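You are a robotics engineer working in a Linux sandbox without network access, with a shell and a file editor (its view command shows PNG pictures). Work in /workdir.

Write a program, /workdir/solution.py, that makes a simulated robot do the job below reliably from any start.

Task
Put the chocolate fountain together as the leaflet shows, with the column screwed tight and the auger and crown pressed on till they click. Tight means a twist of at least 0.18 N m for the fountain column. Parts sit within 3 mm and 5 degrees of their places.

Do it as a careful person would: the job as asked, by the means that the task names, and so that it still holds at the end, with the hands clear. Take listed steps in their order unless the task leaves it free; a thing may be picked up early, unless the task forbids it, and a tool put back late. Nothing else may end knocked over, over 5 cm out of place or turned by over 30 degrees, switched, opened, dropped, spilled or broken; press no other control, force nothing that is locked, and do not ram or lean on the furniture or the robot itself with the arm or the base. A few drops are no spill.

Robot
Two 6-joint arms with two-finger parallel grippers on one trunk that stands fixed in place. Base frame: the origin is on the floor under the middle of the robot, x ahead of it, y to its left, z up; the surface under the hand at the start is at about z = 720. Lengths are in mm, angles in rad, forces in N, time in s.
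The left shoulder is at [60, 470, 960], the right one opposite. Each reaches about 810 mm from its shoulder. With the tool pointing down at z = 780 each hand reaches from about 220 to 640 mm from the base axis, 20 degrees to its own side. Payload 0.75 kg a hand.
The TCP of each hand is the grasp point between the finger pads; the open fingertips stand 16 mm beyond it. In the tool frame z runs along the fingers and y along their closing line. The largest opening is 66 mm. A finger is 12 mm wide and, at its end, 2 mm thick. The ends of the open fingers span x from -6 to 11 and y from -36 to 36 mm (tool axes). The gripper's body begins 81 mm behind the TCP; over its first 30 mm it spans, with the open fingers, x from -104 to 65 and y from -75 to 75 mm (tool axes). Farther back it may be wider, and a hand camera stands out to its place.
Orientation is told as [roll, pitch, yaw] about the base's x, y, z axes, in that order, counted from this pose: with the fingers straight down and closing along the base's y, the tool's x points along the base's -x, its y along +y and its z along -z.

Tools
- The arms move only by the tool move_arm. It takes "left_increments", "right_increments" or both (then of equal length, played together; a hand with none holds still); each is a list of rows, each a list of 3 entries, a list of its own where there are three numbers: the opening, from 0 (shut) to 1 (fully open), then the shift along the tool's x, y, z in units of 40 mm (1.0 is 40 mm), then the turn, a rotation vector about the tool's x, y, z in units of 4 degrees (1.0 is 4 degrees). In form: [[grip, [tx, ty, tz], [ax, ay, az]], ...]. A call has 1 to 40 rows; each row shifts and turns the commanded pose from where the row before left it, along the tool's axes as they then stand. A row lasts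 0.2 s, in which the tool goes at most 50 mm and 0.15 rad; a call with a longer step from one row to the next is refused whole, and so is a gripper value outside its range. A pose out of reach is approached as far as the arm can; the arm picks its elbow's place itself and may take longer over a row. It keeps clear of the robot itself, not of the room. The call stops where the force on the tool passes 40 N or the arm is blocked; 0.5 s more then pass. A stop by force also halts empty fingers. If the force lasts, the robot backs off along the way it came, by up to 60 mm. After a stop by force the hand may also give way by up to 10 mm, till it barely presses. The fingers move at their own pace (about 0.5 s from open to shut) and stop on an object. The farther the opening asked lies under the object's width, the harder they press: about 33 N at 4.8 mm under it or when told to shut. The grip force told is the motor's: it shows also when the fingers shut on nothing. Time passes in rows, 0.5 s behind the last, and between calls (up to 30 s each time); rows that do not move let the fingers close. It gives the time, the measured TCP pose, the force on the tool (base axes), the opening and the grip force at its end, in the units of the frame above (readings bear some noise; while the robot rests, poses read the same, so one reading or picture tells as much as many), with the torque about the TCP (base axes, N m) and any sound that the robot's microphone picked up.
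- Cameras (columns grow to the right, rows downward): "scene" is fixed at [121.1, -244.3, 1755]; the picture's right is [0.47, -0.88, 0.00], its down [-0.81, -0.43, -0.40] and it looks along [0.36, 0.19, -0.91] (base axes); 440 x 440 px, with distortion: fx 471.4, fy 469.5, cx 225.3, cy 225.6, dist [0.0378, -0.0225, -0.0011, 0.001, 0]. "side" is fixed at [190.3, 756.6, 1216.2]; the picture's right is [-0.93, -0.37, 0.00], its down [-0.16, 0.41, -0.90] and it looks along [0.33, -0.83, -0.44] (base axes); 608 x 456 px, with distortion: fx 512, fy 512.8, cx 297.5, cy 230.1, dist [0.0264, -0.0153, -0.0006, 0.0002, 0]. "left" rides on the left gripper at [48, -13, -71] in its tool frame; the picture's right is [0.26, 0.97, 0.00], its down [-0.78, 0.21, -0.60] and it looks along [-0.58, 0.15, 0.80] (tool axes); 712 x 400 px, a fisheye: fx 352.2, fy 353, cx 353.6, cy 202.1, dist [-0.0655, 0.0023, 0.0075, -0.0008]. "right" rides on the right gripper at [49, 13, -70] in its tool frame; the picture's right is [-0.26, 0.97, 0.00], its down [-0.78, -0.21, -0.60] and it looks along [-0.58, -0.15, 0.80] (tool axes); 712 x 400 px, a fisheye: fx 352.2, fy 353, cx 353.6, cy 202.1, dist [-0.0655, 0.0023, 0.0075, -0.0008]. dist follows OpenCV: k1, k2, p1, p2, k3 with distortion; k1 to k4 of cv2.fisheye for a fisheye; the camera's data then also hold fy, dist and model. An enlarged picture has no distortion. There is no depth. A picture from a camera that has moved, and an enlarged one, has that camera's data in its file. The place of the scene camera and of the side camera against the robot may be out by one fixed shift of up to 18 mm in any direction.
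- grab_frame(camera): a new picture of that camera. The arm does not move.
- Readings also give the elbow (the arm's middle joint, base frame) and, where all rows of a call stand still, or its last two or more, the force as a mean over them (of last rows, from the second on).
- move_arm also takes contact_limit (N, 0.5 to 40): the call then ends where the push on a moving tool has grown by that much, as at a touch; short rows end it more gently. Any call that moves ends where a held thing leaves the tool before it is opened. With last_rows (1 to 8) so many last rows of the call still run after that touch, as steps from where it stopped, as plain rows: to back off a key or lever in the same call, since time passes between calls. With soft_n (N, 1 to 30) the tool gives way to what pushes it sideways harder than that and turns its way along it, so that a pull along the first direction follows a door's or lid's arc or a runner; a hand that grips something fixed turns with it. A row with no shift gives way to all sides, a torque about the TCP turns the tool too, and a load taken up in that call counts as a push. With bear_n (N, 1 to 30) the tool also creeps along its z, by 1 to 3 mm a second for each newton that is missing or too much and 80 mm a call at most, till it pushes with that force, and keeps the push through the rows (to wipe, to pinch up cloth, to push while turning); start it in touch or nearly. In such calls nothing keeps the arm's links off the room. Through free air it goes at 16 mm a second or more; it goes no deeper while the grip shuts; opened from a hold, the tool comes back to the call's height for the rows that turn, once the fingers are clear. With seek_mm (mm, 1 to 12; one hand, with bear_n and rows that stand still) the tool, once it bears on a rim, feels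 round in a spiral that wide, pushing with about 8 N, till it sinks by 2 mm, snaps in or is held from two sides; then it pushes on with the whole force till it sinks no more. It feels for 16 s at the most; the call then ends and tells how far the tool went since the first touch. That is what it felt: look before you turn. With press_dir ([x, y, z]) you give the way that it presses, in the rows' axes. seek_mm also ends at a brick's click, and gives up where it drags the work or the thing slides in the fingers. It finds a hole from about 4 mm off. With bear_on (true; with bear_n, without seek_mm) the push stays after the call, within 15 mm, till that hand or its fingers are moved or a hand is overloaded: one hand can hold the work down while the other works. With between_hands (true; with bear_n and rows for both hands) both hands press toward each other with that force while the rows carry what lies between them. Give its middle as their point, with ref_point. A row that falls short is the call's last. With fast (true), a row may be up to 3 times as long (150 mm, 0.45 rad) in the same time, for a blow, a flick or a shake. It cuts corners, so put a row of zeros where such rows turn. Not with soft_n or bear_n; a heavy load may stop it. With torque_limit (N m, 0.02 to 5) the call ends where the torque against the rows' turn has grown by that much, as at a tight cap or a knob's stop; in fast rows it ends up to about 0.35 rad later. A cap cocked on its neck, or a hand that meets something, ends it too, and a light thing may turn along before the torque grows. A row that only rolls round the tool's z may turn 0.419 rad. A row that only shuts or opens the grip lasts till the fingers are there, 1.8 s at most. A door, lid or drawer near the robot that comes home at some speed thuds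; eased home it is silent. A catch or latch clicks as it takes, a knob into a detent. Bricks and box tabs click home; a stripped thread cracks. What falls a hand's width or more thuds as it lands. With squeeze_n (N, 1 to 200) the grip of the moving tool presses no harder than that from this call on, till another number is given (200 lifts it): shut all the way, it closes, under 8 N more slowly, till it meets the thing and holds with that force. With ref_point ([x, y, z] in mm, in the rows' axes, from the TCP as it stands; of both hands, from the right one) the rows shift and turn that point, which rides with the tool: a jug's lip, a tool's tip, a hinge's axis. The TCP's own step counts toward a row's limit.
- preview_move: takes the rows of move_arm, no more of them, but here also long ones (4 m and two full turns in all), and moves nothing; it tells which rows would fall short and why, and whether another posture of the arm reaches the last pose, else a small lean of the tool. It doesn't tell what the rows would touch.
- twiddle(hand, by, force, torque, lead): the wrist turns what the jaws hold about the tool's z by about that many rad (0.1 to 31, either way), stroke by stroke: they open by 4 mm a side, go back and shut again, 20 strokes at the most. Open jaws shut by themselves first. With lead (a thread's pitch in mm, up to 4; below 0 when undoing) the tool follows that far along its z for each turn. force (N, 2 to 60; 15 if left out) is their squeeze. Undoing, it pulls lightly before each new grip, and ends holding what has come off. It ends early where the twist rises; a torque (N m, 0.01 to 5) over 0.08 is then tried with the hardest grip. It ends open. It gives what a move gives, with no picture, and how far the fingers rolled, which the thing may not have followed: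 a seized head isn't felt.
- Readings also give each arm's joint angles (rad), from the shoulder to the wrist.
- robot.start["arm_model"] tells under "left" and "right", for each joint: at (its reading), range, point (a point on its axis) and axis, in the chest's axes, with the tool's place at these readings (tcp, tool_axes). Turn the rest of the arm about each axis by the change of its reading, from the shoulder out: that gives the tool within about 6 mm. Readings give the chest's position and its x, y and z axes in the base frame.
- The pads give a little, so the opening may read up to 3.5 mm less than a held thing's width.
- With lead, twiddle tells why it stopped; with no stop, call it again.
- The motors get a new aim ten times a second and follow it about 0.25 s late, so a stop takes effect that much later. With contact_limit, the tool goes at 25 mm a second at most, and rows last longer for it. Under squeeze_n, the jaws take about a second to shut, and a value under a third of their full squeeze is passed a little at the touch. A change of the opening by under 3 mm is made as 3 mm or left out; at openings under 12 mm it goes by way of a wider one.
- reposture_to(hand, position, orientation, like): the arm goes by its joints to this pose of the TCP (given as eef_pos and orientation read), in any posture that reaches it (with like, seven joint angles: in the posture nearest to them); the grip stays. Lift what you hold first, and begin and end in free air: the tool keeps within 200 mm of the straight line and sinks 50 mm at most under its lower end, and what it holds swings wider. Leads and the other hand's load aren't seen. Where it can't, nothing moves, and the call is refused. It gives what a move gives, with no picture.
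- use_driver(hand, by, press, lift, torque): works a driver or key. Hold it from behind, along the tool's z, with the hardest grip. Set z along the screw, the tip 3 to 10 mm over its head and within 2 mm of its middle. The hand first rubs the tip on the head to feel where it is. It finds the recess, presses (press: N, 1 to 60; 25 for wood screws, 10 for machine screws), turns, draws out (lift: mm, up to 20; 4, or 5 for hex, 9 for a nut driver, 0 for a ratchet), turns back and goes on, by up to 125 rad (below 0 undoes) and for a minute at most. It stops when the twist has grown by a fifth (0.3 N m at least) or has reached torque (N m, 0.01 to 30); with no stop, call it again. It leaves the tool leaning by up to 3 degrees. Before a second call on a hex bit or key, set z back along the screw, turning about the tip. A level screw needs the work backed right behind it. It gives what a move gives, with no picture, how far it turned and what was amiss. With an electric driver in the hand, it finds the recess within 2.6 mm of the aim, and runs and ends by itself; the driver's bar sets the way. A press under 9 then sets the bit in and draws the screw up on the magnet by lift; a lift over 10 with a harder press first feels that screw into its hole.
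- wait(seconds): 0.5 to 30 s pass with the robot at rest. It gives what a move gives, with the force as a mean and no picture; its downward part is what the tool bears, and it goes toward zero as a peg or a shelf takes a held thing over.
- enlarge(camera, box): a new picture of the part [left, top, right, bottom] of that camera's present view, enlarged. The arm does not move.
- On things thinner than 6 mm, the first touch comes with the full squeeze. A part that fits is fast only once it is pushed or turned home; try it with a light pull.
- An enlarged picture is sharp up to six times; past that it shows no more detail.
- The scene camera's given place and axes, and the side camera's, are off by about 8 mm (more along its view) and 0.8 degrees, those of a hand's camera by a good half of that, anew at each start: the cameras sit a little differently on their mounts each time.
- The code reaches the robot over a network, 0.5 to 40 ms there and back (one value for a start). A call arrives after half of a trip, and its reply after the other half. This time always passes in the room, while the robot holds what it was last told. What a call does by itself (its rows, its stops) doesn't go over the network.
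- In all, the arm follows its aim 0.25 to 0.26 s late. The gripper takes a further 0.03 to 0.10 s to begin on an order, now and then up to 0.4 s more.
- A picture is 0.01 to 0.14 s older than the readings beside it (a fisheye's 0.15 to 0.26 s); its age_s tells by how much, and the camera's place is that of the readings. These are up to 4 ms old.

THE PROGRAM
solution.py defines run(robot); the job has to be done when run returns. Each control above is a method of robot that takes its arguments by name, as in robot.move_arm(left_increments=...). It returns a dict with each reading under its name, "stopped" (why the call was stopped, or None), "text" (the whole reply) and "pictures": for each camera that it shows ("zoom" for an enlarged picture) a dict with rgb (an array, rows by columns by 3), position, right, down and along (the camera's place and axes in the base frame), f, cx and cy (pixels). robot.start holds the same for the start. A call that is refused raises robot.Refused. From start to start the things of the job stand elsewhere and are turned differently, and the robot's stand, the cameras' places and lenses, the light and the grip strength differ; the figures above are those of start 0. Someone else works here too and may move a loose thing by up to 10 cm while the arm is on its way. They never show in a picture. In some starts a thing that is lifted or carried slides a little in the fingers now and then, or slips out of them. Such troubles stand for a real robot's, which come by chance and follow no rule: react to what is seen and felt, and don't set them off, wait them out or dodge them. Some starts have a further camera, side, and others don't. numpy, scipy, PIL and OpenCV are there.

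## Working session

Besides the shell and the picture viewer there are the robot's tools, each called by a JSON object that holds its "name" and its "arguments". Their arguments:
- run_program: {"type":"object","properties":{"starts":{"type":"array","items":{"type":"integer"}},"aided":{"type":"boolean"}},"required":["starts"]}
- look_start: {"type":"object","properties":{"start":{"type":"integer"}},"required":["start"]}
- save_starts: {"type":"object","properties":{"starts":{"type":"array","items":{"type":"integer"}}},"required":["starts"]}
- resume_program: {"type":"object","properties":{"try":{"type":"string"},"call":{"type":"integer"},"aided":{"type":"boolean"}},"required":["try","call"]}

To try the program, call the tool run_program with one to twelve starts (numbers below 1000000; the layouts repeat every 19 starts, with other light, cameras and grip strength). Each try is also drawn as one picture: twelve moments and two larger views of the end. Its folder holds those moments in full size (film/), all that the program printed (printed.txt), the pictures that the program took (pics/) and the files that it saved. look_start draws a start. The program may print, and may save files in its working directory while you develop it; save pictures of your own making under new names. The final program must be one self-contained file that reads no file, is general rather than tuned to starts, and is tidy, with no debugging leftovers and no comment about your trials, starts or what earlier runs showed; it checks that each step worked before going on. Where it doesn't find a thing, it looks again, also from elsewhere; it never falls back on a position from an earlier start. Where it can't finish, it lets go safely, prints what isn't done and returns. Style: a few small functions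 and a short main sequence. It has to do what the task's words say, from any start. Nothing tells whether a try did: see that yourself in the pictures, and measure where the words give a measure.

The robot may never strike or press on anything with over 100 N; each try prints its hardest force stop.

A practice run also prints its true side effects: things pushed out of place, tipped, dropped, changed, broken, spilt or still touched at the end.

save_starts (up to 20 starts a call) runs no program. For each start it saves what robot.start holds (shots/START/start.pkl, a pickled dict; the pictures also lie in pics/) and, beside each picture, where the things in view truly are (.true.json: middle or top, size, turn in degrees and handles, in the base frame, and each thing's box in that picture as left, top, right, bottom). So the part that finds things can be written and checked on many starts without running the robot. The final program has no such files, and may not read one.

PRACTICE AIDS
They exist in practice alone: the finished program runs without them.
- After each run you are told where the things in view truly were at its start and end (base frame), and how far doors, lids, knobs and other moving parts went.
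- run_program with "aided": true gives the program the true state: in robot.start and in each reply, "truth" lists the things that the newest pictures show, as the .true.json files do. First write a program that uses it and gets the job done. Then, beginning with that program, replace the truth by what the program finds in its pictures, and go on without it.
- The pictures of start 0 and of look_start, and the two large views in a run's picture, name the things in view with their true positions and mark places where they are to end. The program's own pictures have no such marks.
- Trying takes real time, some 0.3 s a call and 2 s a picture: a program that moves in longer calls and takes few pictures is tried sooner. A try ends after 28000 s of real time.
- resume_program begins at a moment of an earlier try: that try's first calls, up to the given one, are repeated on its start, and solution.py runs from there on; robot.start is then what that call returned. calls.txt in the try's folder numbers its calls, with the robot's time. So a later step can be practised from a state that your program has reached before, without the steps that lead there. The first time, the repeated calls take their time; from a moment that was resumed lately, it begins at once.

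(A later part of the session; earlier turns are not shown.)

```bash
cd /workdir && cat src/p2_vision.py && cat src/p5_plan.py
```

```text
# ---------------------------------------------------------------- pictures

SEEN, SURE = .52, .75          # shares of an outline that match where a part is seen, and beyond doubt


def camera_pose(data):
    pose = shift(*data['position'])
    axes = np.column_stack([data['right'], data['down'], data['along']])
    pose[:3, :3] = Rotation.from_matrix(axes).as_matrix()
    return pose


def sample(image, pixels):
    """The image's values at a 2-D array of pixel places; zero outside it."""
    return cv2.remap(image, np.float32(pixels), None, cv2.INTER_LINEAR)


class Picture:
    """An enlarged, undistorted picture of some points, taken by the named camera from its pose."""

    def __init__(self, robot, name, camera, points):
        self.camera, self.view = camera, inv(camera)
        box = self.box(robot.start['pictures'][name], apply(self.view, points))
        self.load(robot.enlarge(camera=name, box=box)['pictures']['zoom'])

    @staticmethod
    def box(lens, points):
        flat = points[:, :2] / np.maximum(points[:, 2:], 1)
        flat = np.clip([flat.min(0), flat.max(0)], -1.25, 1.25)
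        if lens['model'] == 'fisheye':
            angle = np.arctan(norm(abs(flat).max(0)))
            flat *= angle * np.polyval([*lens['dist'][::-1], 1], angle ** 2) / np.tan(angle)
        size = np.array(lens['rgb'].shape[1::-1])
        low, high = flat * lens['f'] + [lens['cx'], lens['cy']]
        low = np.clip(low, 0, size - 40)
        return [int(v) for v in (*low, *np.clip(high, low + 40, size))]

    def load(self, data):
        self.rgb, self.focal, self.centre = data['rgb'], data['f'], np.array([data['cx'], data['cy']])
        self.lab = cv2.GaussianBlur(cv2.cvtColor(np.float32(self.rgb / 255), cv2.COLOR_RGB2Lab), (0, 0), 1)
        self.open = np.ones(self.rgb.shape[:2], np.float32)
        gx, gy = cv2.Sobel(self.lab, -1, 1, 0) / 8, cv2.Sobel(self.lab, -1, 0, 1) / 8
        xx, xy, yy = (gx * gx).sum(2), (gx * gy).sum(2), (gy * gy).sum(2)
        self.faint = max(.5, 2.2 * np.sqrt(np.percentile(xx + yy, 40)))
        self.grain = np.dstack([xx - yy, 2 * xy]) / np.float32(xx + yy + 4 * self.faint ** 2)[..., None]
        r, g, b = np.moveaxis(cv2.GaussianBlur(np.float32(self.rgb), (0, 0), .7), 2, 0)
        table = (g > .68 * r) & (b < .75 * g) & (r > 100)
        self.light = np.median(np.r_[g[table], [170] * 999])
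        self.tones = {'pale': np.float32((b > .6 * r) & (g > .78 * r) & (g > .55 * self.light)),
                      'dark': np.float32((g < .75 * self.light) & (r > g) & (r > b)), 'table': np.float32(table)}

    def project(self, points):
        return points[..., :2] / np.maximum(points[..., 2:], 1) * self.focal + self.centre

    def values(self, image, points):
        """What an image like this picture holds at a 2-D array of points in the room."""
        return sample(image, self.project(apply(self.view, points)))

    def cover(self, points):
        """Leave out what lies behind the convex body with these corners."""
        hull = cv2.convexHull(np.int32(self.project(points)))
        cv2.fillConvexPoly(self.open, hull, 0)
        cv2.polylines(self.open, [hull], True, 0, 9)

    def likeness(self, shape, poses):
        """For each pose, the share of a part's skin at which the picture has the right tone."""
        return np.mean([sample(self.tones[tone], self.project(apply(poses, points)))
                        for tone, points in shape.skin], axis=(0, 2))

    def edges(self, pose, points, tangents):
        """Where outline points fall in the picture, and their normals there."""
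        pixels = self.project(apply(pose, points))
        ahead = self.project(apply(pose, points + .1 * tangents)) - pixels
        return pixels, unit(ahead)[..., ::-1] * [1, -1]

    def smoothed(self, blur):
        return cv2.GaussianBlur(self.grain * self.open[..., None], (0, 0), blur)

    def agreement(self, grain, poses, points, tangents):
        """For each pose and point, how well the picture's edges run along the outline."""
        pixels, normals = self.edges(poses, points, tangents)
        nx, ny = np.moveaxis(normals, -1, 0)
        return (sample(grain, pixels) * vector(nx * nx - ny * ny, 2 * nx * ny)).sum(-1)

    def scores(self, shape, poses):
        """How well a part matches at each of some poses that lie close together: by its tone,
        by its outline, and by another tone on both sides of it."""
        scores = self.likeness(shape, poses)
        scores[scores < .5] = 0
        poses = poses[scores > 0]
        if len(poses):
            eye = inv(poses[len(poses) // 2])[:3, 3]
            points, tangents = shape.sketch(eye)
            stride, angle = 1 + len(points) // 90, np.arctan2(eye[1], eye[0])
            beside = np.vstack([circle(shape.radius + 7, np.linspace(0, shape.height, 4), angle + side)
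                                for side in (-np.pi / 2, np.pi / 2)])
            same = sample(self.tones[shape.skin[-1][0]], self.project(apply(poses, beside))).mean(1)
            scores[scores > 0] *= (1 - .6 * same) * self.agreement(
                self.grain, poses, points[::stride], tangents[::stride]).mean(1)
        return scores

    def nearest_edges(self, pixels, normals, reach):
        """How far along each normal the likeliest sharp edge lies, and whether there is one."""
        steps = np.arange(-2 * reach - 2.75, 2 * reach + 2.8, .125)
        rays = pixels[:, None] + steps[:, None] * normals[:, None]
        aside = normals[:, None, ::-1] * [2, -2]
        values = sum(sample(self.lab, rays + k * aside) for k in (-1, 0, 1)) / 3
        slope, steps = norm(values[:, 12:] - values[:, :-12], axis=2) / 1.5, steps[7:-7]
        inner, least = slope[:, 1:-1], np.maximum(self.faint, 1.5 * slope.min(1, keepdims=True))
        peaks = (inner >= slope[:, 2:]) & (inner > slope[:, :-2]) & (inner > least) & (abs(steps) < 2 * reach)
        worth = np.sqrt(inner * peaks) * np.exp(-(steps / reach) ** 2 / 2)
        return steps[worth.argmax(1)], worth.max(1) > 0


def outlines(things, others=()):
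    """The outline of each (shape, pose in the camera's frame), less what the rest hide."""
    result = []
    for shape, pose in things:
        points, tangents = shape.outline(inv(pose)[:3, 3])
        seen = np.ones(len(points), bool)
        for other, place in (*things, *others):
            if other is not shape:
                seen &= ~other.hides(apply(inv(place) @ pose, points), inv(place)[:3, 3])
        result.append((points[seen], tangents[seen]))
    return result


def search(picture, scene, count, others):
    """Rough fits, best first: a cloud of guesses is bred toward those that match the edges."""
    random = np.random.default_rng(0)
    guesses = random.normal(size=(3000, count)) * random.uniform(.2, 1.4, (3000, 1))
    best = np.zeros((1, count))
    for blur in (7, 5, 3.5, 2.5, 1.7, 1.2):
        grain, score = picture.smoothed(blur), 0
        edges = outlines(scene(best[0]), others)
        stride = 1 + sum(len(points) for points, _ in edges) // 250
        for (_, poses), (points, tangents) in zip(scene(guesses), edges):
            if len(points):
                score += picture.agreement(grain, poses, points[::stride], tangents[::stride]).sum(1)
        best = guesses[np.argsort((guesses ** 2).sum(1) / blur / 2 - score)[:30]]
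        pairs = best[random.integers(30, size=(3, 800))]
        guesses = np.vstack([best, pairs[0] + (pairs[1] - pairs[2]) * random.uniform(0, .7, (800, 1))
                             + random.normal(size=(800, count)) * .01 * blur])
    return best


def refine(picture, scene, x, others):
    """Gauss-Newton on the distances from the outlines to the picture's edges, which are
    counted in pixels or, where those are finer, in quarter millimetres."""
    prior = np.eye(len(x))
    for reach in (4, 3, 2, 2, 1.3, 1.3, 1):
        slopes, gaps, shown = [np.zeros((0, len(x)))], [np.zeros(0)], 0
        for (_, poses), edge in zip(scene(x + np.vstack([0 * x, 1e-3 * prior])), outlines(scene(x), others)):
            if len(edge[0]):
                pixels, normals = picture.edges(poses, *edge)
                grain = np.clip(.25 * picture.focal / apply(poses[0], edge[0])[:, 2:], 1, 4)
                gap, found = picture.nearest_edges(pixels[0], normals[0] * grain, reach)
                visible = sample(picture.open, pixels[:1])[0] > .99
                slopes.append(((pixels[1:] - pixels[0]) * normals[0] / grain).sum(2).T[found & visible] / 1e-3)
                gaps.append(gap[found & visible])
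                shown += visible.sum()
        slopes, gaps, step = np.vstack(slopes), np.concatenate(gaps), 0 * x
        for _ in range(5):
            weighted = slopes.T / (1 + ((gaps - slopes @ step) / (.5 * reach)) ** 2) / 2 ** 2
            spread = inv(weighted @ slopes + prior)
            step = spread @ (weighted @ gaps - x)
        x = x + step
    return x, spread, (abs(gaps - slopes @ step) < 1).sum() / max(shown, 50) - .004 * x @ x


def fit(picture, scene, mean, covariance, others=()):
    """Fit the numbers x for which scene(x), a list of (shape, pose in the camera's frame), matches
    the picture. Gives x, its covariance and the match: the share of the visible outline that
    lies on edges, less a little for an unlikely x."""
    root = np.linalg.cholesky(covariance)

    def whitened(x):
        return scene(mean + x @ root.T)

    starts = [0 * mean, *search(picture, whitened, len(mean), others)[[0, 12]]]
    x, spread, match = max((refine(picture, whitened, x, others) for x in starts), key=lambda result: result[2])
    return mean + root @ x, root @ spread @ root.T, match


def fit_parts(picture, parts, pivot, doubts, others=()):
    """How a group of (shape, pose) has to move to match the picture, and how well it then does.
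    The doubts are twists about the pivot by which it may well be out, one a row."""
    loose = [shape for shape, _ in parts[1:] if shape.play]

    def scene(x):
        change = nudged(np.eye(4), x[..., :6], pivot)
        aside = {shape: shift(x[..., 7 + 2 * k], x[..., 8 + 2 * k]) for k, shape in enumerate(loose)}
        return [(shape, picture.view @ shape.spun(pose @ aside.get(shape, np.eye(4)), change, x[..., 6]))
                for shape, pose in parts]

    covariance = block_diag(doubts.T @ doubts, 2.5 ** 2, *(np.eye(2) * shape.play ** 2 for shape in loose))
    x, _, match = fit(picture, scene, np.zeros(len(covariance)), covariance,
                      [(shape, picture.view @ pose) for shape, pose in others])
    return nudged(np.eye(4), x[:6], pivot), match


def cage(shape, pose, margin):
    """Points that enclose a part with a margin."""
    return apply(pose, np.vstack([circle(shape.radius + margin, z, around(12))
                                  for z in (-margin / 2, shape.height + margin / 2)]))
# ---------------------------------------------------------------- grasps and plans

STAND_OFF = 55.0
SPINS = turn(z=around(60))
RELAY_COST = 1.2
# The leans with which parts are set down. A crown that was upside down is stood on edge, and tips back by itself.
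SETTING = {**RESTING, 'crown': [0, 100]}
Leg = namedtuple('Leg', 'cost arm grasp width start end')


def pinches(height, depth, width, tilts, radius=0, flare=0, cost=0):
    """Grasps as (tool pose in the part's frame, width, cost). The pads' point at that depth meets
    the part at that height and radius, with the tool tilted about its closing line."""
    contact, pads = shift(0, radius, height) @ turn(x=-flare * DEG), TOOL_DOWN @ shift(-3, 0, -depth)
    return [(contact @ turn(y=tilt * DEG) @ pads, width, cost + ((abs(tilt) - tilts[0]) / 60) ** 2)
            for tilt in sorted({*tilts, *np.negative(tilts)})]


TILTS = (0, 15, 25, 33, 40, 46, 52)
GRASPS = {
    'basin': pinches(22, 3, 3, TILTS, 75.7, 25.5) + pinches(22, 3, 3, TILTS, -75.7, -25.5),
    'auger': (pinches(88, 0, 21, (0, 15, 30, 45)) + pinches(80, 10, 21, (60, 45, 75, 90), cost=.7)
              + pinches(12, 10, 21, (105, 90, 120, 135), cost=.7)),
    'column': (pinches(120, 3, 30, (0, 20, 40)) + pinches(117, 6, 30, (60, 75, 90, 105), cost=.8)
               + pinches(91, 6, 36, (50, 40, 60, 70, 80, 90), cost=.3) + pinches(64, 6, 42, (50, 40, 60), cost=.2)
               + pinches(30, 9, 48, (96, 66, 81, 111, 126, 141), cost=.3)),
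    'large tier': pinches(26, 11, 51, TILTS),
    'middle tier': pinches(26, 11, 45, TILTS),
    'small tier': pinches(26, 11, 39, TILTS),
    'crown': pinches(20, 7, 50.8, TILTS) + pinches(3, 12, 37.2, (140, 133)),
}
TWISTS = pinches(93, 6, 36, (0, 20, 30, 40, 50, 60, 70))


def gape(width):
    """How far the fingers open to take or leave a thing of this width."""
    return np.clip(width + 14, 22, FULL_OPENING)


def shortfall(room, wanted):
    """A cost that grows from 0 to 2 as the room shrinks from what is wanted to next to none."""
    return np.where(room > 2, 2 * np.clip(1 - room / wanted, 0, 1) ** 2, np.inf)


def hold_costs(bench, arm, name, pose, choices, rise):
    """The cost of taking a part from this pose, or leaving it there, for each spin about its axis and
    each choice of grasp. The part rises straight up; the open hand backs off along itself."""
    grasps, widths, costs = map(np.array, zip(*choices))
    tools = (pose @ SPINS)[:, None] @ grasps
    q = arm.solve(np.stack([tools, tools @ shift(z=-STAND_OFF), shift(z=rise) @ tools]))
    cost = strain(q).max(0) + costs / 2
    cost[np.ptp(q, axis=0).max(-1) > 1.2] = np.inf
    able = np.isfinite(cost)
    if able.any():
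        gapes = gape(widths[able.nonzero()[1]])
        centres, radii = arm.bulk(q[:2, able], np.array([gapes, 0 * gapes + FULL_OPENING]))
        itself = cKDTree(apply(pose, surface(SHAPES[name])))
        cost[able] += (shortfall(clearance(bench.obstacles(name), centres, radii).min(0), 20)
                       + shortfall(clearance(itself, centres[0][:, radii > 16], radii[radii > 16]), 12)
                       + shortfall((centres[0, :, :, 2] - radii).min(1) - TABLE, 10)
                       + shortfall(arm.trunk_room(centres, radii).min(0), 15)
                       + np.clip(.5 - clearance(bench.clutter, centres, radii).min(0) / 25, 0, None) ** 2)
    return cost


def station(bench, name, pose):
    """A pose of a part, with the hold costs there for each arm, spin and grasp."""
    rise = bench.rise(name, pose)
    return pose, np.array([hold_costs(bench, arm, name, pose, GRASPS[name], rise) for arm in bench.arms])


def best_leg(bench, name, start, end):
    """The cheapest way to carry a part from one station to another in one grasp."""
    costs = start[1].min(1) + end[1].min(1)
    a, k = np.unravel_index(costs.argmin(), costs.shape)
    return Leg(costs[a, k], bench.arms[a], *GRASPS[name][k][:2],
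               *(pose @ SPINS[holds[a, :, k].argmin()] for pose, holds in (start, end)))


def stopovers(bench, name):
    """Poses on the bare table, well apart, in which a part could be set down, each with a cost."""
    shape, spots = SHAPES[name], bench.CELLS[::2, ::2].reshape(-1, 2)
    room = np.minimum(cKDTree(bench.obstacles(name).data[:, :2]).query(spots)[0], bench.bare[::2, ::2].ravel())
    for degrees in SETTING.get(name, [0]):
        spare = room - (max(shape.height / 2, shape.radius) + 10 if degrees % 180 else shape.radius)
        costs = shortfall(spare - 6, 50) + (spots[:, 0] / 700) ** 4
        headings = turn(z=around(8 if degrees % 180 else 1))
        for _ in range(64 // len(headings)):
            best = costs.argmin()
            if np.isfinite(costs[best]):
                yield from ((pose, costs[best]) for pose in shift(*spots[best]) @ headings @ resting(name, degrees))
                costs[norm(spots - spots[best], axis=1) < (90 if degrees % 180 else 40)] = np.inf


def relay(bench, later, name, limit):
    """The first leg of the cheapest way to a part's seat by way of the table, where it can be taken anew
    or by the other hand, or None. The second leg is taken when the bench is as later shows it."""
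    here, there, best = station(bench, name, bench.poses[name]), station(later, name, later.seat(name)), None
    for pose, cost in stopovers(bench, name):
        if RELAY_COST + cost + here[1].min() + there[1].min() < limit:
            stop = station(bench, name, pose)
            first = best_leg(bench, name, here, stop)
            second = best_leg(later, name, stop if later is bench else station(later, name, pose), there)
            total = RELAY_COST + cost + first.cost + second.cost
            if total < limit:
                best, limit = first._replace(cost=total), total
    return best


def plan(bench, name):
    """The next leg of a part's way, and whether it ends on the seat."""
    direct = best_leg(bench, name, station(bench, name, bench.poses[name]), station(bench, name, bench.seat(name)))
    leg = relay(bench, bench, name, direct.cost)
    return leg or direct, not leg


def foreseen(bench, name):
    """The bench as it will be when it is this part's turn."""
    later = copy(bench)
    later.poses = {**bench.poses, **{part: bench.seat(part) for part in list(SEATS)[:list(SEATS).index(name)]}}
    return later


def parking(bench, arm):
    """The pose on the table in which the held part is best put down."""
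    choices = [(inv(arm.held), arm.opening, 0)]
    options = [(cost + hold_costs(bench, arm, arm.load, pose, choices, 30)[:, 0], pose)
               for pose, cost in stopovers(bench, arm.load)]
    costs, pose = min(options, key=lambda option: option[0].min(), default=(np.full(1, np.inf), None))
    if not np.isfinite(costs.min()):
        raise Mishap(f'there is nowhere to put the {arm.load} down')
    return pose @ SPINS[costs.argmin()]


def best_stroke(bench):
    """A leg that turns the column clockwise where it stands, as far as is easy, and the angle of that turn."""
    pose, options = bench.seat('column'), []
    costs = np.array([hold_costs(bench, arm, 'column', pose, TWISTS, 5) for arm in bench.arms])
    for count in (30, 24, 18, 14, 10, 7, 4):
        worst = np.max([np.roll(costs, i, 1) for i in range(count + 1)], 0) + 12 / count
        options.append((worst.min(), count, *np.unravel_index(worst.argmin(), worst.shape)))
    cost, count, a, i, k = min(options)
    return (Leg(cost, bench.arms[a], *TWISTS[k][:2], pose @ SPINS[i], pose @ SPINS[i - count]),
            2 * np.pi * count / len(SPINS))
```

```bash
cd /workdir && cat src/p3_arm.py && cat src/p1_geometry.py
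```

```text
# ---------------------------------------------------------------- the arms

UPPER_ARM, FOREARM, HAND, CRANK = 305.86, 300.0, 199.75, .196
TOOL_DOWN = turn(y=np.pi)
FULL_OPENING = 66.0
FINGER_BALLS = [(0, 1, 14, 2.5), (6, 1, 14, 2.5), (3, 3, 7, 6), (2, 6, -2, 9), (-6, 10, -16, 11), (10, 10, -16, 11),
                (-15, 18, -38, 15), (16, 18, -38, 15), (0, 18, -62, 16)]
HAND_BALLS = [(0, -56, -92, 26), (0, -20, -98, 22), (0, 20, -98, 22), (0, 56, -92, 26), (52, 13, -77, 17),
              (-92, 0, -122, 29), (-55, 0, -132, 20), (0, 0, -130, 36), (0, 0, -170, 36)]
TRUNK_EDGE = (135, 855)          # x and z of the upper front edge of the robot's trunk
STIFFNESS = np.array([250, 250, 280, 80, 150, 10]) * 1e3          # N mm per rad
# How far the arm's foot (3 shifts, 2 tilts), its 6 joint zeros and its camera's mount may be out.
ARM_DOUBT = np.r_[14, 14, 3, np.array([.5, .5, 1.5, .6, .8, 3, 2, 3]) * DEG, 5, 4, 8, [.4 * DEG] * 3]


def links(q):
    """Elbow, wrist and tool pose, from the shoulder, for the joint angles q."""
    waist, shoulder, elbow, roll, bend, spin = np.moveaxis(np.asarray(q, float), -1, 0)
    at_elbow = turn(z=waist) @ turn(y=shoulder + CRANK) @ shift(z=UPPER_ARM)
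    at_wrist = at_elbow @ turn(y=elbow - CRANK) @ shift(z=FOREARM)
    tool = at_wrist @ turn(z=roll) @ turn(y=bend) @ turn(z=spin) @ shift(z=HAND)
    return at_elbow[..., :3, 3], at_wrist[..., :3, 3], tool


def joint_angles(tool):
    """The inverse of links(); a pose out of reach gives the stretched arm."""
    x, y, z = np.moveaxis(tool[..., :3, 3] - HAND * tool[..., :3, 2], -1, 0)
    fold = np.arccos(np.clip((x * x + y * y + z * z - UPPER_ARM ** 2 - FOREARM ** 2)
                             / (2 * UPPER_ARM * FOREARM), -1, 1))
    waist = np.arctan2(y, x)
    upper = np.arctan2(np.hypot(x, y), z) - np.arctan2(FOREARM * np.sin(fold), UPPER_ARM + FOREARM * np.cos(fold))
    m = turn(y=-upper - fold) @ turn(z=-waist) @ tool
    return vector(waist, upper - CRANK, fold + CRANK, np.arctan2(m[..., 1, 2], m[..., 0, 2]),
                  lean(m), np.arctan2(m[..., 2, 1], -m[..., 2, 0]))


def strain(q):
    """How awkward a posture is: near 0 at ease, infinite at a joint's limit or a singularity."""
    low, high = [-1.7, -1.2, .42, -2.2, .2, -2.85], [1.7, 1.21, 2.85, 2.2, 2.1, 2.85]
    room = np.minimum(q - low, high - q) / [.2, .15, .4, 1.2, .4, .6]
    cost = (np.clip(1 - room, 0, None) ** 2).sum(-1) + .1 * q[..., 3] ** 2 + .03 * q[..., 5] ** 2
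    return np.where((room > 0).all(-1), cost, np.inf)


def jacobian(q, point=(0, 0, 0)):
    """How a point of the tool moves with each joint, as 6 rows."""
    places = apply(links(q + 1e-4 * np.eye(7, 6))[2], np.array([point], float))[:, 0]
    return (places[:6] - places[6]) / 1e-4


def wind_up(q, force, point=(0, 0, 0)):
    """By how much the joints' commands have to lead for a point of the tool to press down with this force."""
    return jacobian(q, point) @ [0, 0, -force] / STIFFNESS


def play_limits(q):
    """How far each joint rests past its command after turning forward, and after turning back."""
    reach = abs(jacobian(q)[1, 2]) / 1e3
    return (np.array([-3, 8 * reach, -2, -3, -4, -3]) / 1e3,
            np.array([3, 48 * reach, 15, 3, 6, 3]) / 1e3)


def between(a, b, pace):
    """Postures from a to b, a left out, in which the tool goes at most pace mm at a time."""
    tools = links(np.linspace(a, b, 21))[2]
    steps = inv(tools[:-1]) @ tools[1:]
    longest = max(norm(steps[:, :3, 3], axis=1).max(),
                  300 * Rotation.from_matrix(steps[:, :3, :3]).magnitude().max())
    return list(np.linspace(a, b, 2 + int(20 * longest / pace))[1:])


class Arm:
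    """One arm: its calibrated model, and moves that allow for its soft, sticky joints."""

    def __init__(self, robot, name):
        self.robot, self.name, self.reading = robot, name, robot.start
        self.side = 1 if name == 'right' else -1
        self.shoulder = shift(*np.add(robot.start['chest position'], robot.start['arm_model'][name]['point'][1]))
        self.mount = inv(self.read_pose()) @ camera_pose(robot.start['pictures'][name])
        self.error, self.doubt, self.calibrated = 0 * ARM_DOUBT, np.diag(ARM_DOUBT ** 2), False
        self.grip, self.clicked = 1.0, False
        self.load, self.held = None, None        # the name of the part in the hand, and its pose in the tool frame
        self.rest = np.array([-1.2 * self.side, -.4, 1.8, 0, 1.6, 0])
        self.restart(np.zeros(6))

    def read_pose(self):
        pose = shift(*self.reading[self.name + '_eef_pos'])
        pose[:3, :3] = Rotation.from_euler('xyz', self.reading[self.name + '_orientation']).as_matrix()
        return pose @ TOOL_DOWN

    @property
    def q(self):
        """The joint readings, worked out from the tool's pose, which is told more finely."""
        return joint_angles(inv(self.shoulder) @ self.read_pose())

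    @property
    def opening(self):
        return self.reading[self.name + '_opening']

    @property
    def resistance(self):
        """The torque (N m) against turning clockwise, from the motors' reading and the last joint's wind-up."""
        share, sprung = -self.tool()[2, 2], (self.commanded - self.q)[5] * STIFFNESS[5] / 1e3
        return (self.reading[self.name + '_moment'][2] + share * sprung) / (1 + share ** 2)

    @property
    def load_pose(self):
        return self.tool() @ self.held

    def foot(self, error):
        return self.shoulder @ twist(error[..., :6] * [1, 1, 1, 1, 1, 0])

    def tool(self, q=None, error=None):
        """Where the tool truly is, now or at the joint readings q."""
        q, error = self.q if q is None else q, self.error if error is None else error
        return self.foot(error) @ links(q + error[..., 5:11])[2]

    def eye(self, error=None):
        """The hand camera's true pose in the tool frame."""
        return twist((self.error if error is None else error)[..., 11:17]) @ self.mount

    @property
    def camera(self):
        return self.tool() @ self.eye()

    def solve(self, tool):
        """The joint readings at which the tool truly has this pose."""
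        return joint_angles(inv(self.foot(self.error)) @ tool) - self.error[5:11]

    def restart(self, lag):
        """Take up from a command that the joints are past by this lag."""
        self.command, self.aim = self.shoulder @ links(self.q - lag)[2], self.q
        self.lag, self.trim, self.push = lag, np.zeros(6), 0

    @property
    def commanded(self):
        return joint_angles(inv(self.shoulder) @ self.command)

    def take_stock(self):
        """Count further moves from where the joints have come to rest."""
        self.aim, self.trim = self.q, self.commanded + self.lag - self.q

    def call(self, control, **arguments):
        """Use a control of the robot, and listen for a click. A stop or a refusal is a mishap."""
        try:
            self.reading = getattr(self.robot, control)(**arguments)
            self.clicked |= any(sound in (self.reading.get('heard') or '') for sound in ('snap', 'click'))
            trouble = self.reading['stopped']
        except self.robot.Refused as refusal:
            trouble = f'refused: {refusal}'
        if trouble:
            self.restart(np.zeros(6))
            raise Mishap(trouble)

    def send(self, postures):
        """Command these postures, one a row."""
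        rows, fell_short = [], False
        for pose in self.shoulder @ links(postures)[2]:
            x = untwist(inv(self.command) @ pose)
            x /= max(1, norm(x[:3]) / 49, norm(x[3:]) / .148)
            rows.append([self.grip, (x[:3] / 40).tolist(), (x[3:] / (4 * DEG)).tolist()])
            self.command = self.command @ twist(x)
        for first in range(0, len(rows), 40):
            self.call('move_arm', **{self.name + '_increments': rows[first:first + 40]})
            fell_short |= 'out of reach' in self.reading['text']
        if fell_short:
            self.restart(self.lag)

    def follow(self, waypoints, pace=30):
        """Go through these postures, leading each joint by its play."""
        commands = []
        for waypoint in waypoints:
            for q in between(self.aim, waypoint, pace):
                self.lag = np.clip(self.lag - 12 * (q - self.aim), *play_limits(q))
                self.aim = q
                commands.append(q - self.lag + self.trim + wind_up(q, self.push))
        self.send(commands + commands[-1:])

    def glide(self, tool, pace=10):
        """Take the tool straight to this pose."""
        start = self.tool(self.aim)
        step = inv(start) @ tool
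        shares = np.linspace(0, 1, 2 + int(norm(step[:3, 3]) / 15))[1:]
        self.follow(self.solve(start @ twist(np.outer(shares, untwist(step)))), pace)

    def nudge(self, step):
        """Shift the command by a small step."""
        self.send([joint_angles(inv(self.shoulder) @ shift(*step) @ self.command)])

    def outward(self, place):
        return unit((place - self.shoulder[:3, 3]) * [1, 1, 0])

    def sink(self, goal, slack):
        """Lower the held part to the goal in short steps, steering it back when it strays by more
        than the slack, till it is there or is held up. Gives how far it stays above the goal.
        It is hardly steered outward, since the elbow sticks when it has to turn back."""
        outward, heights = self.outward(goal), [np.inf] * 12
        axes = np.array([outward, np.cross([0, 0, 1], outward), [0, 0, 1]])
        while True:
            off, trail = axes @ (self.load_pose[:3, 3] - goal), axes @ (self.read_pose() - self.command)[:3, 3]
            borne = self.reading[self.name + '_ft_force'][2]
            held_up = borne > 15 or heights[-5 if borne > 7 else -12] - off[2] < 2
            if off[2] < 0 or held_up:
                break
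            heights.append(off[2])
            along, aside, _ = .7 * (np.clip(off, -slack, slack) - off)
            if abs(aside) > .25:
                aside += np.sign(aside) * np.clip(.8 + np.sign(aside) * trail[1], 0, 2)
            self.nudge([np.clip(along, -2, .4), np.clip(aside, -3, 3), -2] @ axes)
        if held_up:
            self.nudge([0, 0, 6])
        self.take_stock()
        return off[2]

    def bear(self, force, point=(0, 0, 0)):
        """Make a point of the tool press down with this force, slowly."""
        more, self.push = force - self.push, force
        ramp = np.r_[np.linspace(0, 1, 2 + int(abs(more) / 3))[1:], 1]
        self.send(self.commanded + np.outer(ramp, wind_up(self.q, more, point)))

    def close_in(self, tool):
        """Bring the open hand along itself to this pose, taking out its miss on the way."""
        for short, pace in ((30, 8), (14, 4), (0, 4)):
            self.take_stock()
            self.glide(tool @ shift(z=-short), pace)

    def set_opening(self, width):
        self.grip = float(np.clip(width / FULL_OPENING, 0, 1))
        self.call('move_arm', **{self.name + '_increments': [[self.grip, [0, 0, 0], [0, 0, 0]]] * 3})

    def picture(self, points):
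        """A picture of these points with the arm at rest; the fingers are left out."""
        self.call('wait', seconds=.5)
        picture = Picture(self.robot, self.name, self.camera, points)
        self.cover_fingers(picture)
        return picture

    def cover_fingers(self, picture):
        for hull in Fingers(self.opening).hulls():
            picture.cover(apply(inv(self.eye()), hull))

    def limbs(self):
        """Corners that enclose the upper arm, the forearm, and each ball of the hand."""
        joints = apply(self.foot(self.error), np.array([(0, 0, 0), *links(self.q)[:2]]))
        for centres, radius in ((joints[:2], 50), (joints[1:], 42), *zip(*self.bulk(self.q, self.opening))):
            yield (centres[..., None, :] + circle(radius, 0, around(8))).reshape(-1, 3)

    def bulk(self, q, opening):
        """Centres and radii of balls that stand for the forearm and hand at the postures q."""
        balls = np.array([(x, side * y, z, r, side) for side in (1, -1) for x, y, z, r in FINGER_BALLS]
                         + [(x, self.side * y, z, r, 0) for x, y, z, r in HAND_BALLS], float)
        centres = balls[:, :3] + np.multiply.outer(opening / 2, vector(0, balls[:, 4], 0))
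        elbow, wrist, tool = links(q + self.error[5:11])
        forearm = np.stack([wrist + share * (elbow - wrist) for share in (0, .15, .3, .5)], -2)
        centres = np.concatenate([apply(tool, centres), forearm], -2)
        return apply(self.foot(self.error), centres), np.r_[balls[:, 3], 38, 38, 38, 32]

    def trunk_room(self, centres, radii):
        """How much nearer to its trunk the robot would let these balls come."""
        beyond = np.clip((centres - self.error[:3])[..., ::2] - TRUNK_EDGE, 0, None)
        return (norm(beyond, axis=-1) - radii).min(-1) - 35
"""Assemble the chocolate fountain: basin, auger, column, three tiers and crown, in that order.

The parts are found by fitting their outlines to the scene camera's pictures. Each arm is then
calibrated against them with its hand camera, which also guides every grasp and every fit.
Lengths are in mm, angles in rad, and poses are 4 x 4 matrices (or stacks of them).
"""
from collections import namedtuple
from contextlib import suppress
from copy import copy

import cv2
import numpy as np
from numpy.linalg import inv, norm
from scipy.linalg import block_diag
from scipy.spatial import cKDTree
from scipy.spatial.transform import Rotation

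TABLE = 720.0
DEG = np.pi / 180


class Mishap(Exception):
    """A step did not go as planned; it may be tried again after a fresh look."""


# ---------------------------------------------------------------- geometry

def twist(x):
    """The pose made of the shift x[:3] and the rotation vector x[3:]."""
    x = np.asarray(x, float)
    pose = np.zeros(x.shape[:-1] + (4, 4))
    turns = Rotation.from_rotvec(x[..., 3:].reshape(-1, 3)).as_matrix()
    pose[..., :3, :3] = turns.reshape(x.shape[:-1] + (3, 3))
    pose[..., :3, 3] = x[..., :3]
    pose[..., 3, 3] = 1
    return pose


def untwist(pose):
    return np.r_[pose[:3, 3], Rotation.from_matrix(pose[:3, :3]).as_rotvec()]


def vector(*parts):
    return np.stack(np.broadcast_arrays(*parts), -1).astype(float)


def shift(x=0, y=0, z=0):
    return twist(vector(x, y, z, 0, 0, 0))


def turn(x=0, y=0, z=0):
    return twist(vector(0, 0, 0, x, y, z))


def apply(pose, points):
    return points @ np.swapaxes(pose[..., :3, :3], -1, -2) + pose[..., None, :3, 3]


def nudged(pose, x, pivot):
    """The pose moved by the twist x about a pivot."""
    return shift(*pivot) @ twist(x) @ (inv(shift(*pivot)) @ pose)


def lean(pose):
    """The angle between a pose's z axis and the vertical."""
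    return np.arccos(np.clip(pose[..., 2, 2], -1, 1))


def unit(v):
    return v / (norm(v, axis=-1, keepdims=True) + 1e-12)


def around(count):
    return np.arange(count) * 2 * np.pi / count


def circle(radius, height, angles):
    return vector(radius * np.cos(angles), radius * np.sin(angles), height)


def segment(a, b, count):
    """Points and tangents along a straight edge."""
    a, b = np.asarray(a, float), np.asarray(b, float)
    return a + np.linspace(.1, .9, count)[:, None] * (b - a), np.tile(unit(b - a), (count, 1))


def joined(edges):
    return tuple(np.vstack(part) for part in zip(*edges))


# ---------------------------------------------------------------- shapes

class Shape:
    """A turned part. Its section is a list of (radius, height, marks): 'o' marks a corner that
    shows as a circle; '|', 'p' and 'd' the start of a face whose contour shows, that is pale, or dark.
    Its play is how far it may well sit off the fountain's axis."""

    def __init__(self, section, play=0):
        self.section, self.play = section, play
        self.corners = np.array([corner[:2] for corner in section], float)
        self.radius, self.height = self.corners.max(0)
        middles = (self.corners + np.roll(self.corners, -1, 0)) / 2
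        self.skin = [(tone, circle(*middle, around(12))) for middle, corner in zip(middles, section)
                     for tone in ('pale', 'dark') if tone[0] in corner[2]]

    def middle(self, pose):
        return pose[..., :3, 3] + pose[..., :3, 2] * self.height / 2

    def spun(self, pose, change, angle):
        """The pose after a change; the angle about its own axis makes no difference."""
        return change @ pose

    def hides(self, points, eye):
        """Which points this part hides from the eye (both in its own frame)."""
        radius, height = self.corners.T
        rise = np.roll(height, -1) - height
        rise[rise == 0] = .02
        slope = (np.roll(radius, -1) - radius) / rise
        ray, length = unit(eye - points), norm(eye - points, axis=1, keepdims=True)
        start, growth = radius + slope * (points[:, 2:] - height), slope * ray[:, 2:]
        a = (ray[:, :2] ** 2).sum(1, keepdims=True) - growth ** 2
        b = (points[:, :2] * ray[:, :2]).sum(1, keepdims=True) - start * growth
        c = (points[:, :2] ** 2).sum(1, keepdims=True) - start ** 2
        with np.errstate(all='ignore'):
            hit = (-b + np.multiply.outer([1, -1], np.sqrt(b * b - a * c))) / a
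            share = (points[:, 2:] + hit * ray[:, 2:] - height) / rise
        return ((hit > .7) & (hit < length) & (share >= 0) & (share <= 1)).any((0, 2))

    def outline(self, eye):
        """Points and tangents of the edges that show from the eye."""
        edges = []
        for (r, z, marks), (r2, z2) in zip(self.section, np.roll(self.corners, -1, 0)):
            if 'o' in marks:
                angles = around(int(np.clip(2.5 * r, 10, 200)))
                edges.append((circle(r, z, angles), circle(1, 0, angles + np.pi / 2)))
            if '|' in marks:
                graze = (r + (r2 - r) / (z2 - z) * (eye[2] - z)) / (norm(eye[:2]) + 1e-9)
                for side in (1, -1) if abs(graze) < 1 else ():
                    angle = np.arctan2(eye[1], eye[0]) + side * np.arccos(graze)
                    edges.append(segment(circle(r, z, angle), circle(r2, z2, angle),
                                         2 + int(abs(z2 - z) / 2)))
        points, tangents = joined(edges)
        seen = ~self.hides(points, eye)
        return points[seen], tangents[seen]

    def sketch(self, eye):
        """The outline as it shows in a coarse picture."""
        return self.outline(eye)


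class Auger(Shape):
    """A rod that shows its socket, its tip and the edges of its spiral."""
    PITCH, FLIGHT, SOCKET, SPIRAL_END = 12.5, 2.0, 19.0, 104.2

    def spun(self, pose, change, angle):
        """The pose after a change, spun so that only the angle, and no shift along it, moves the spiral."""
        along = (inv(pose) @ change @ pose)[..., 2, 3]
        return change @ pose @ turn(z=angle + 2 * np.pi * along / self.PITCH)

    def sketch(self, eye):
        return super().outline(eye)

    def outline(self, eye):
        points, tangents = self.sketch(eye)
        ends = (points[:, 2] < self.SOCKET) | (points[:, 2] > self.SPIRAL_END)
        edges = [(points[ends], tangents[ends])] * 2
        facing = np.arctan2(eye[1], eye[0])
        front = facing + np.linspace(-1.3, 1.3, 20)
        edges.append((circle(self.radius, self.SOCKET, front), circle(1, 0, front + np.pi / 2)))
        heights = np.arange(self.SOCKET + 2, self.SPIRAL_END, .7)
        angles = 2 * np.pi * heights / self.PITCH
        near = (np.cos(angles - facing) > -.1) | (heights > self.SPIRAL_END - self.PITCH)
        along = unit(circle(self.radius, self.PITCH / 2 / np.pi, angles[near] + np.pi / 2))
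        for face in (0, self.FLIGHT):
            edges.append((circle(self.radius, heights[near] + face, angles[near]), along))
        return joined(edges)


class Peg(Shape):
    """The drying peg's square block; its tone is that of the auger which stands on it."""
    HALF, TOP = 30.0, 14.0

    def __init__(self):
        super().__init__([(0, 0, ''), (40, 0, ''), (40, 13, ''), (4, 13, ''), (4, 27, ''), (0, 27, '')])
        self.skin = [('pale', circle(3, height, around(12))) for height in (35, 70, 110)]

    def outline(self, eye):
        corners = circle(self.HALF * 2 ** .5, self.TOP, around(4) + np.pi / 4)
        return joined(segment(a, b, 25) for a, b in zip(corners, np.roll(corners, 1, 0)))


class Fingers:
    """The two fingers as the hand camera sees them, in the tool frame."""

    def __init__(self, opening):
        self.half = opening / 2 - .15

    def corners(self, side, back):
        """A finger's far inner and near outer corner, so far back from its tip."""
        return ([-1.87 - .356 * back, side * (self.half + .099 * back), 16 - back],
                [7.87 + .199 * back, side * (self.half + 2.15 + .443 * back), 16 - back])

    def outline(self, eye):
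        edges = []
        for side in (1, -1):
            tip, root = self.corners(side, 0), self.corners(side, 30)
            edges += [segment(tip[0], [7.87, side * self.half, 16], 14),
                      segment(tip[0], root[0], 25), segment(tip[1], root[1], 25)]
        return joined(edges)

    def hulls(self):
        """The corners of each finger's blade and knuckle."""
        for side in (1, -1):
            knuckle = [[32, side * (self.half + wide), z] for wide in (4, 22) for z in (-47, -60)]
            yield np.array([*self.corners(side, 0), *self.corners(side, 95)])
            yield np.array([*self.corners(side, 42), *self.corners(side, 95), *knuckle])


def tier(rim, bore):
    return Shape([(rim - 2, 0, ''), (rim, 0, ''), (rim, 2, 'o|p'), (bore + 4, 18, 'o|'),
                  (bore + 4, 31, 'o'), (bore, 31, 'o'), (bore + .2, 13.8, 'o')], play=.5)


SHAPES = {
    'base': Shape([
        (0, 0, ''), (74, 0, ''), (73.4, 8, '|'), (67.2, 53, 'd'), (63, 57.5, ''), (60, 57.5, ''),
        (60, 60, 'op'), (13.8, 60, 'o|'), (13.8, 74, ''), (12.4, 76, 'o'), (3.9, 76, '|'),
        (3.9, 87, ''), (2, 90, 'o'), (0, 90, '')]),
    'basin': Shape([
        (14.6, 0, 'o'), (67, 0, 'o|'), (84, 35.8, 'o'), (81, 35.8, 'p'), (65, 3.6, 'p'),
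        (14.6, 3.6, 'o')], play=.7),
    'peg': Peg(),
    'auger': Auger([
        (4.3, 0, ''), (10.4, 0, 'o|'), (10.5, 104, ''), (4, 104, '|p'), (4, 109, '|'), (2, 112, 'o'),
        (0, 112, 'p'), (0, 60, 'p'), (0, 15, 'p'), (4.3, 15, '')]),
    'column': Shape([
        (18, 0, 'o'), (23.8, .5, 'o|'), (24, 47.8, 'o'), (21, 48, '|'), (21, 75.9, 'o'), (18, 76, '|'),
        (18, 102, 'o'), (15, 102, '|'), (14.9, 132, 'o'), (11.8, 132, 'od'), (12, 90, 'd'), (12, 50, 'd'),
        (14, 5, '')]),
    'large tier': tier(61, 21.5),
    'middle tier': tier(49, 18.5),
    'small tier': tier(38, 15.5),
    'crown': Shape([
        (15.5, 0, ''), (18.6, 0, 'o|'), (18.6, 10, '|d'), (25.4, 16, 'o|'), (25.4, 24.1, 'o'),
        (22.7, 24.1, 'od'), (12.1, 9.4, 'o'), (12.1, 8, ''), (15.5, 8, '')]),
}
```

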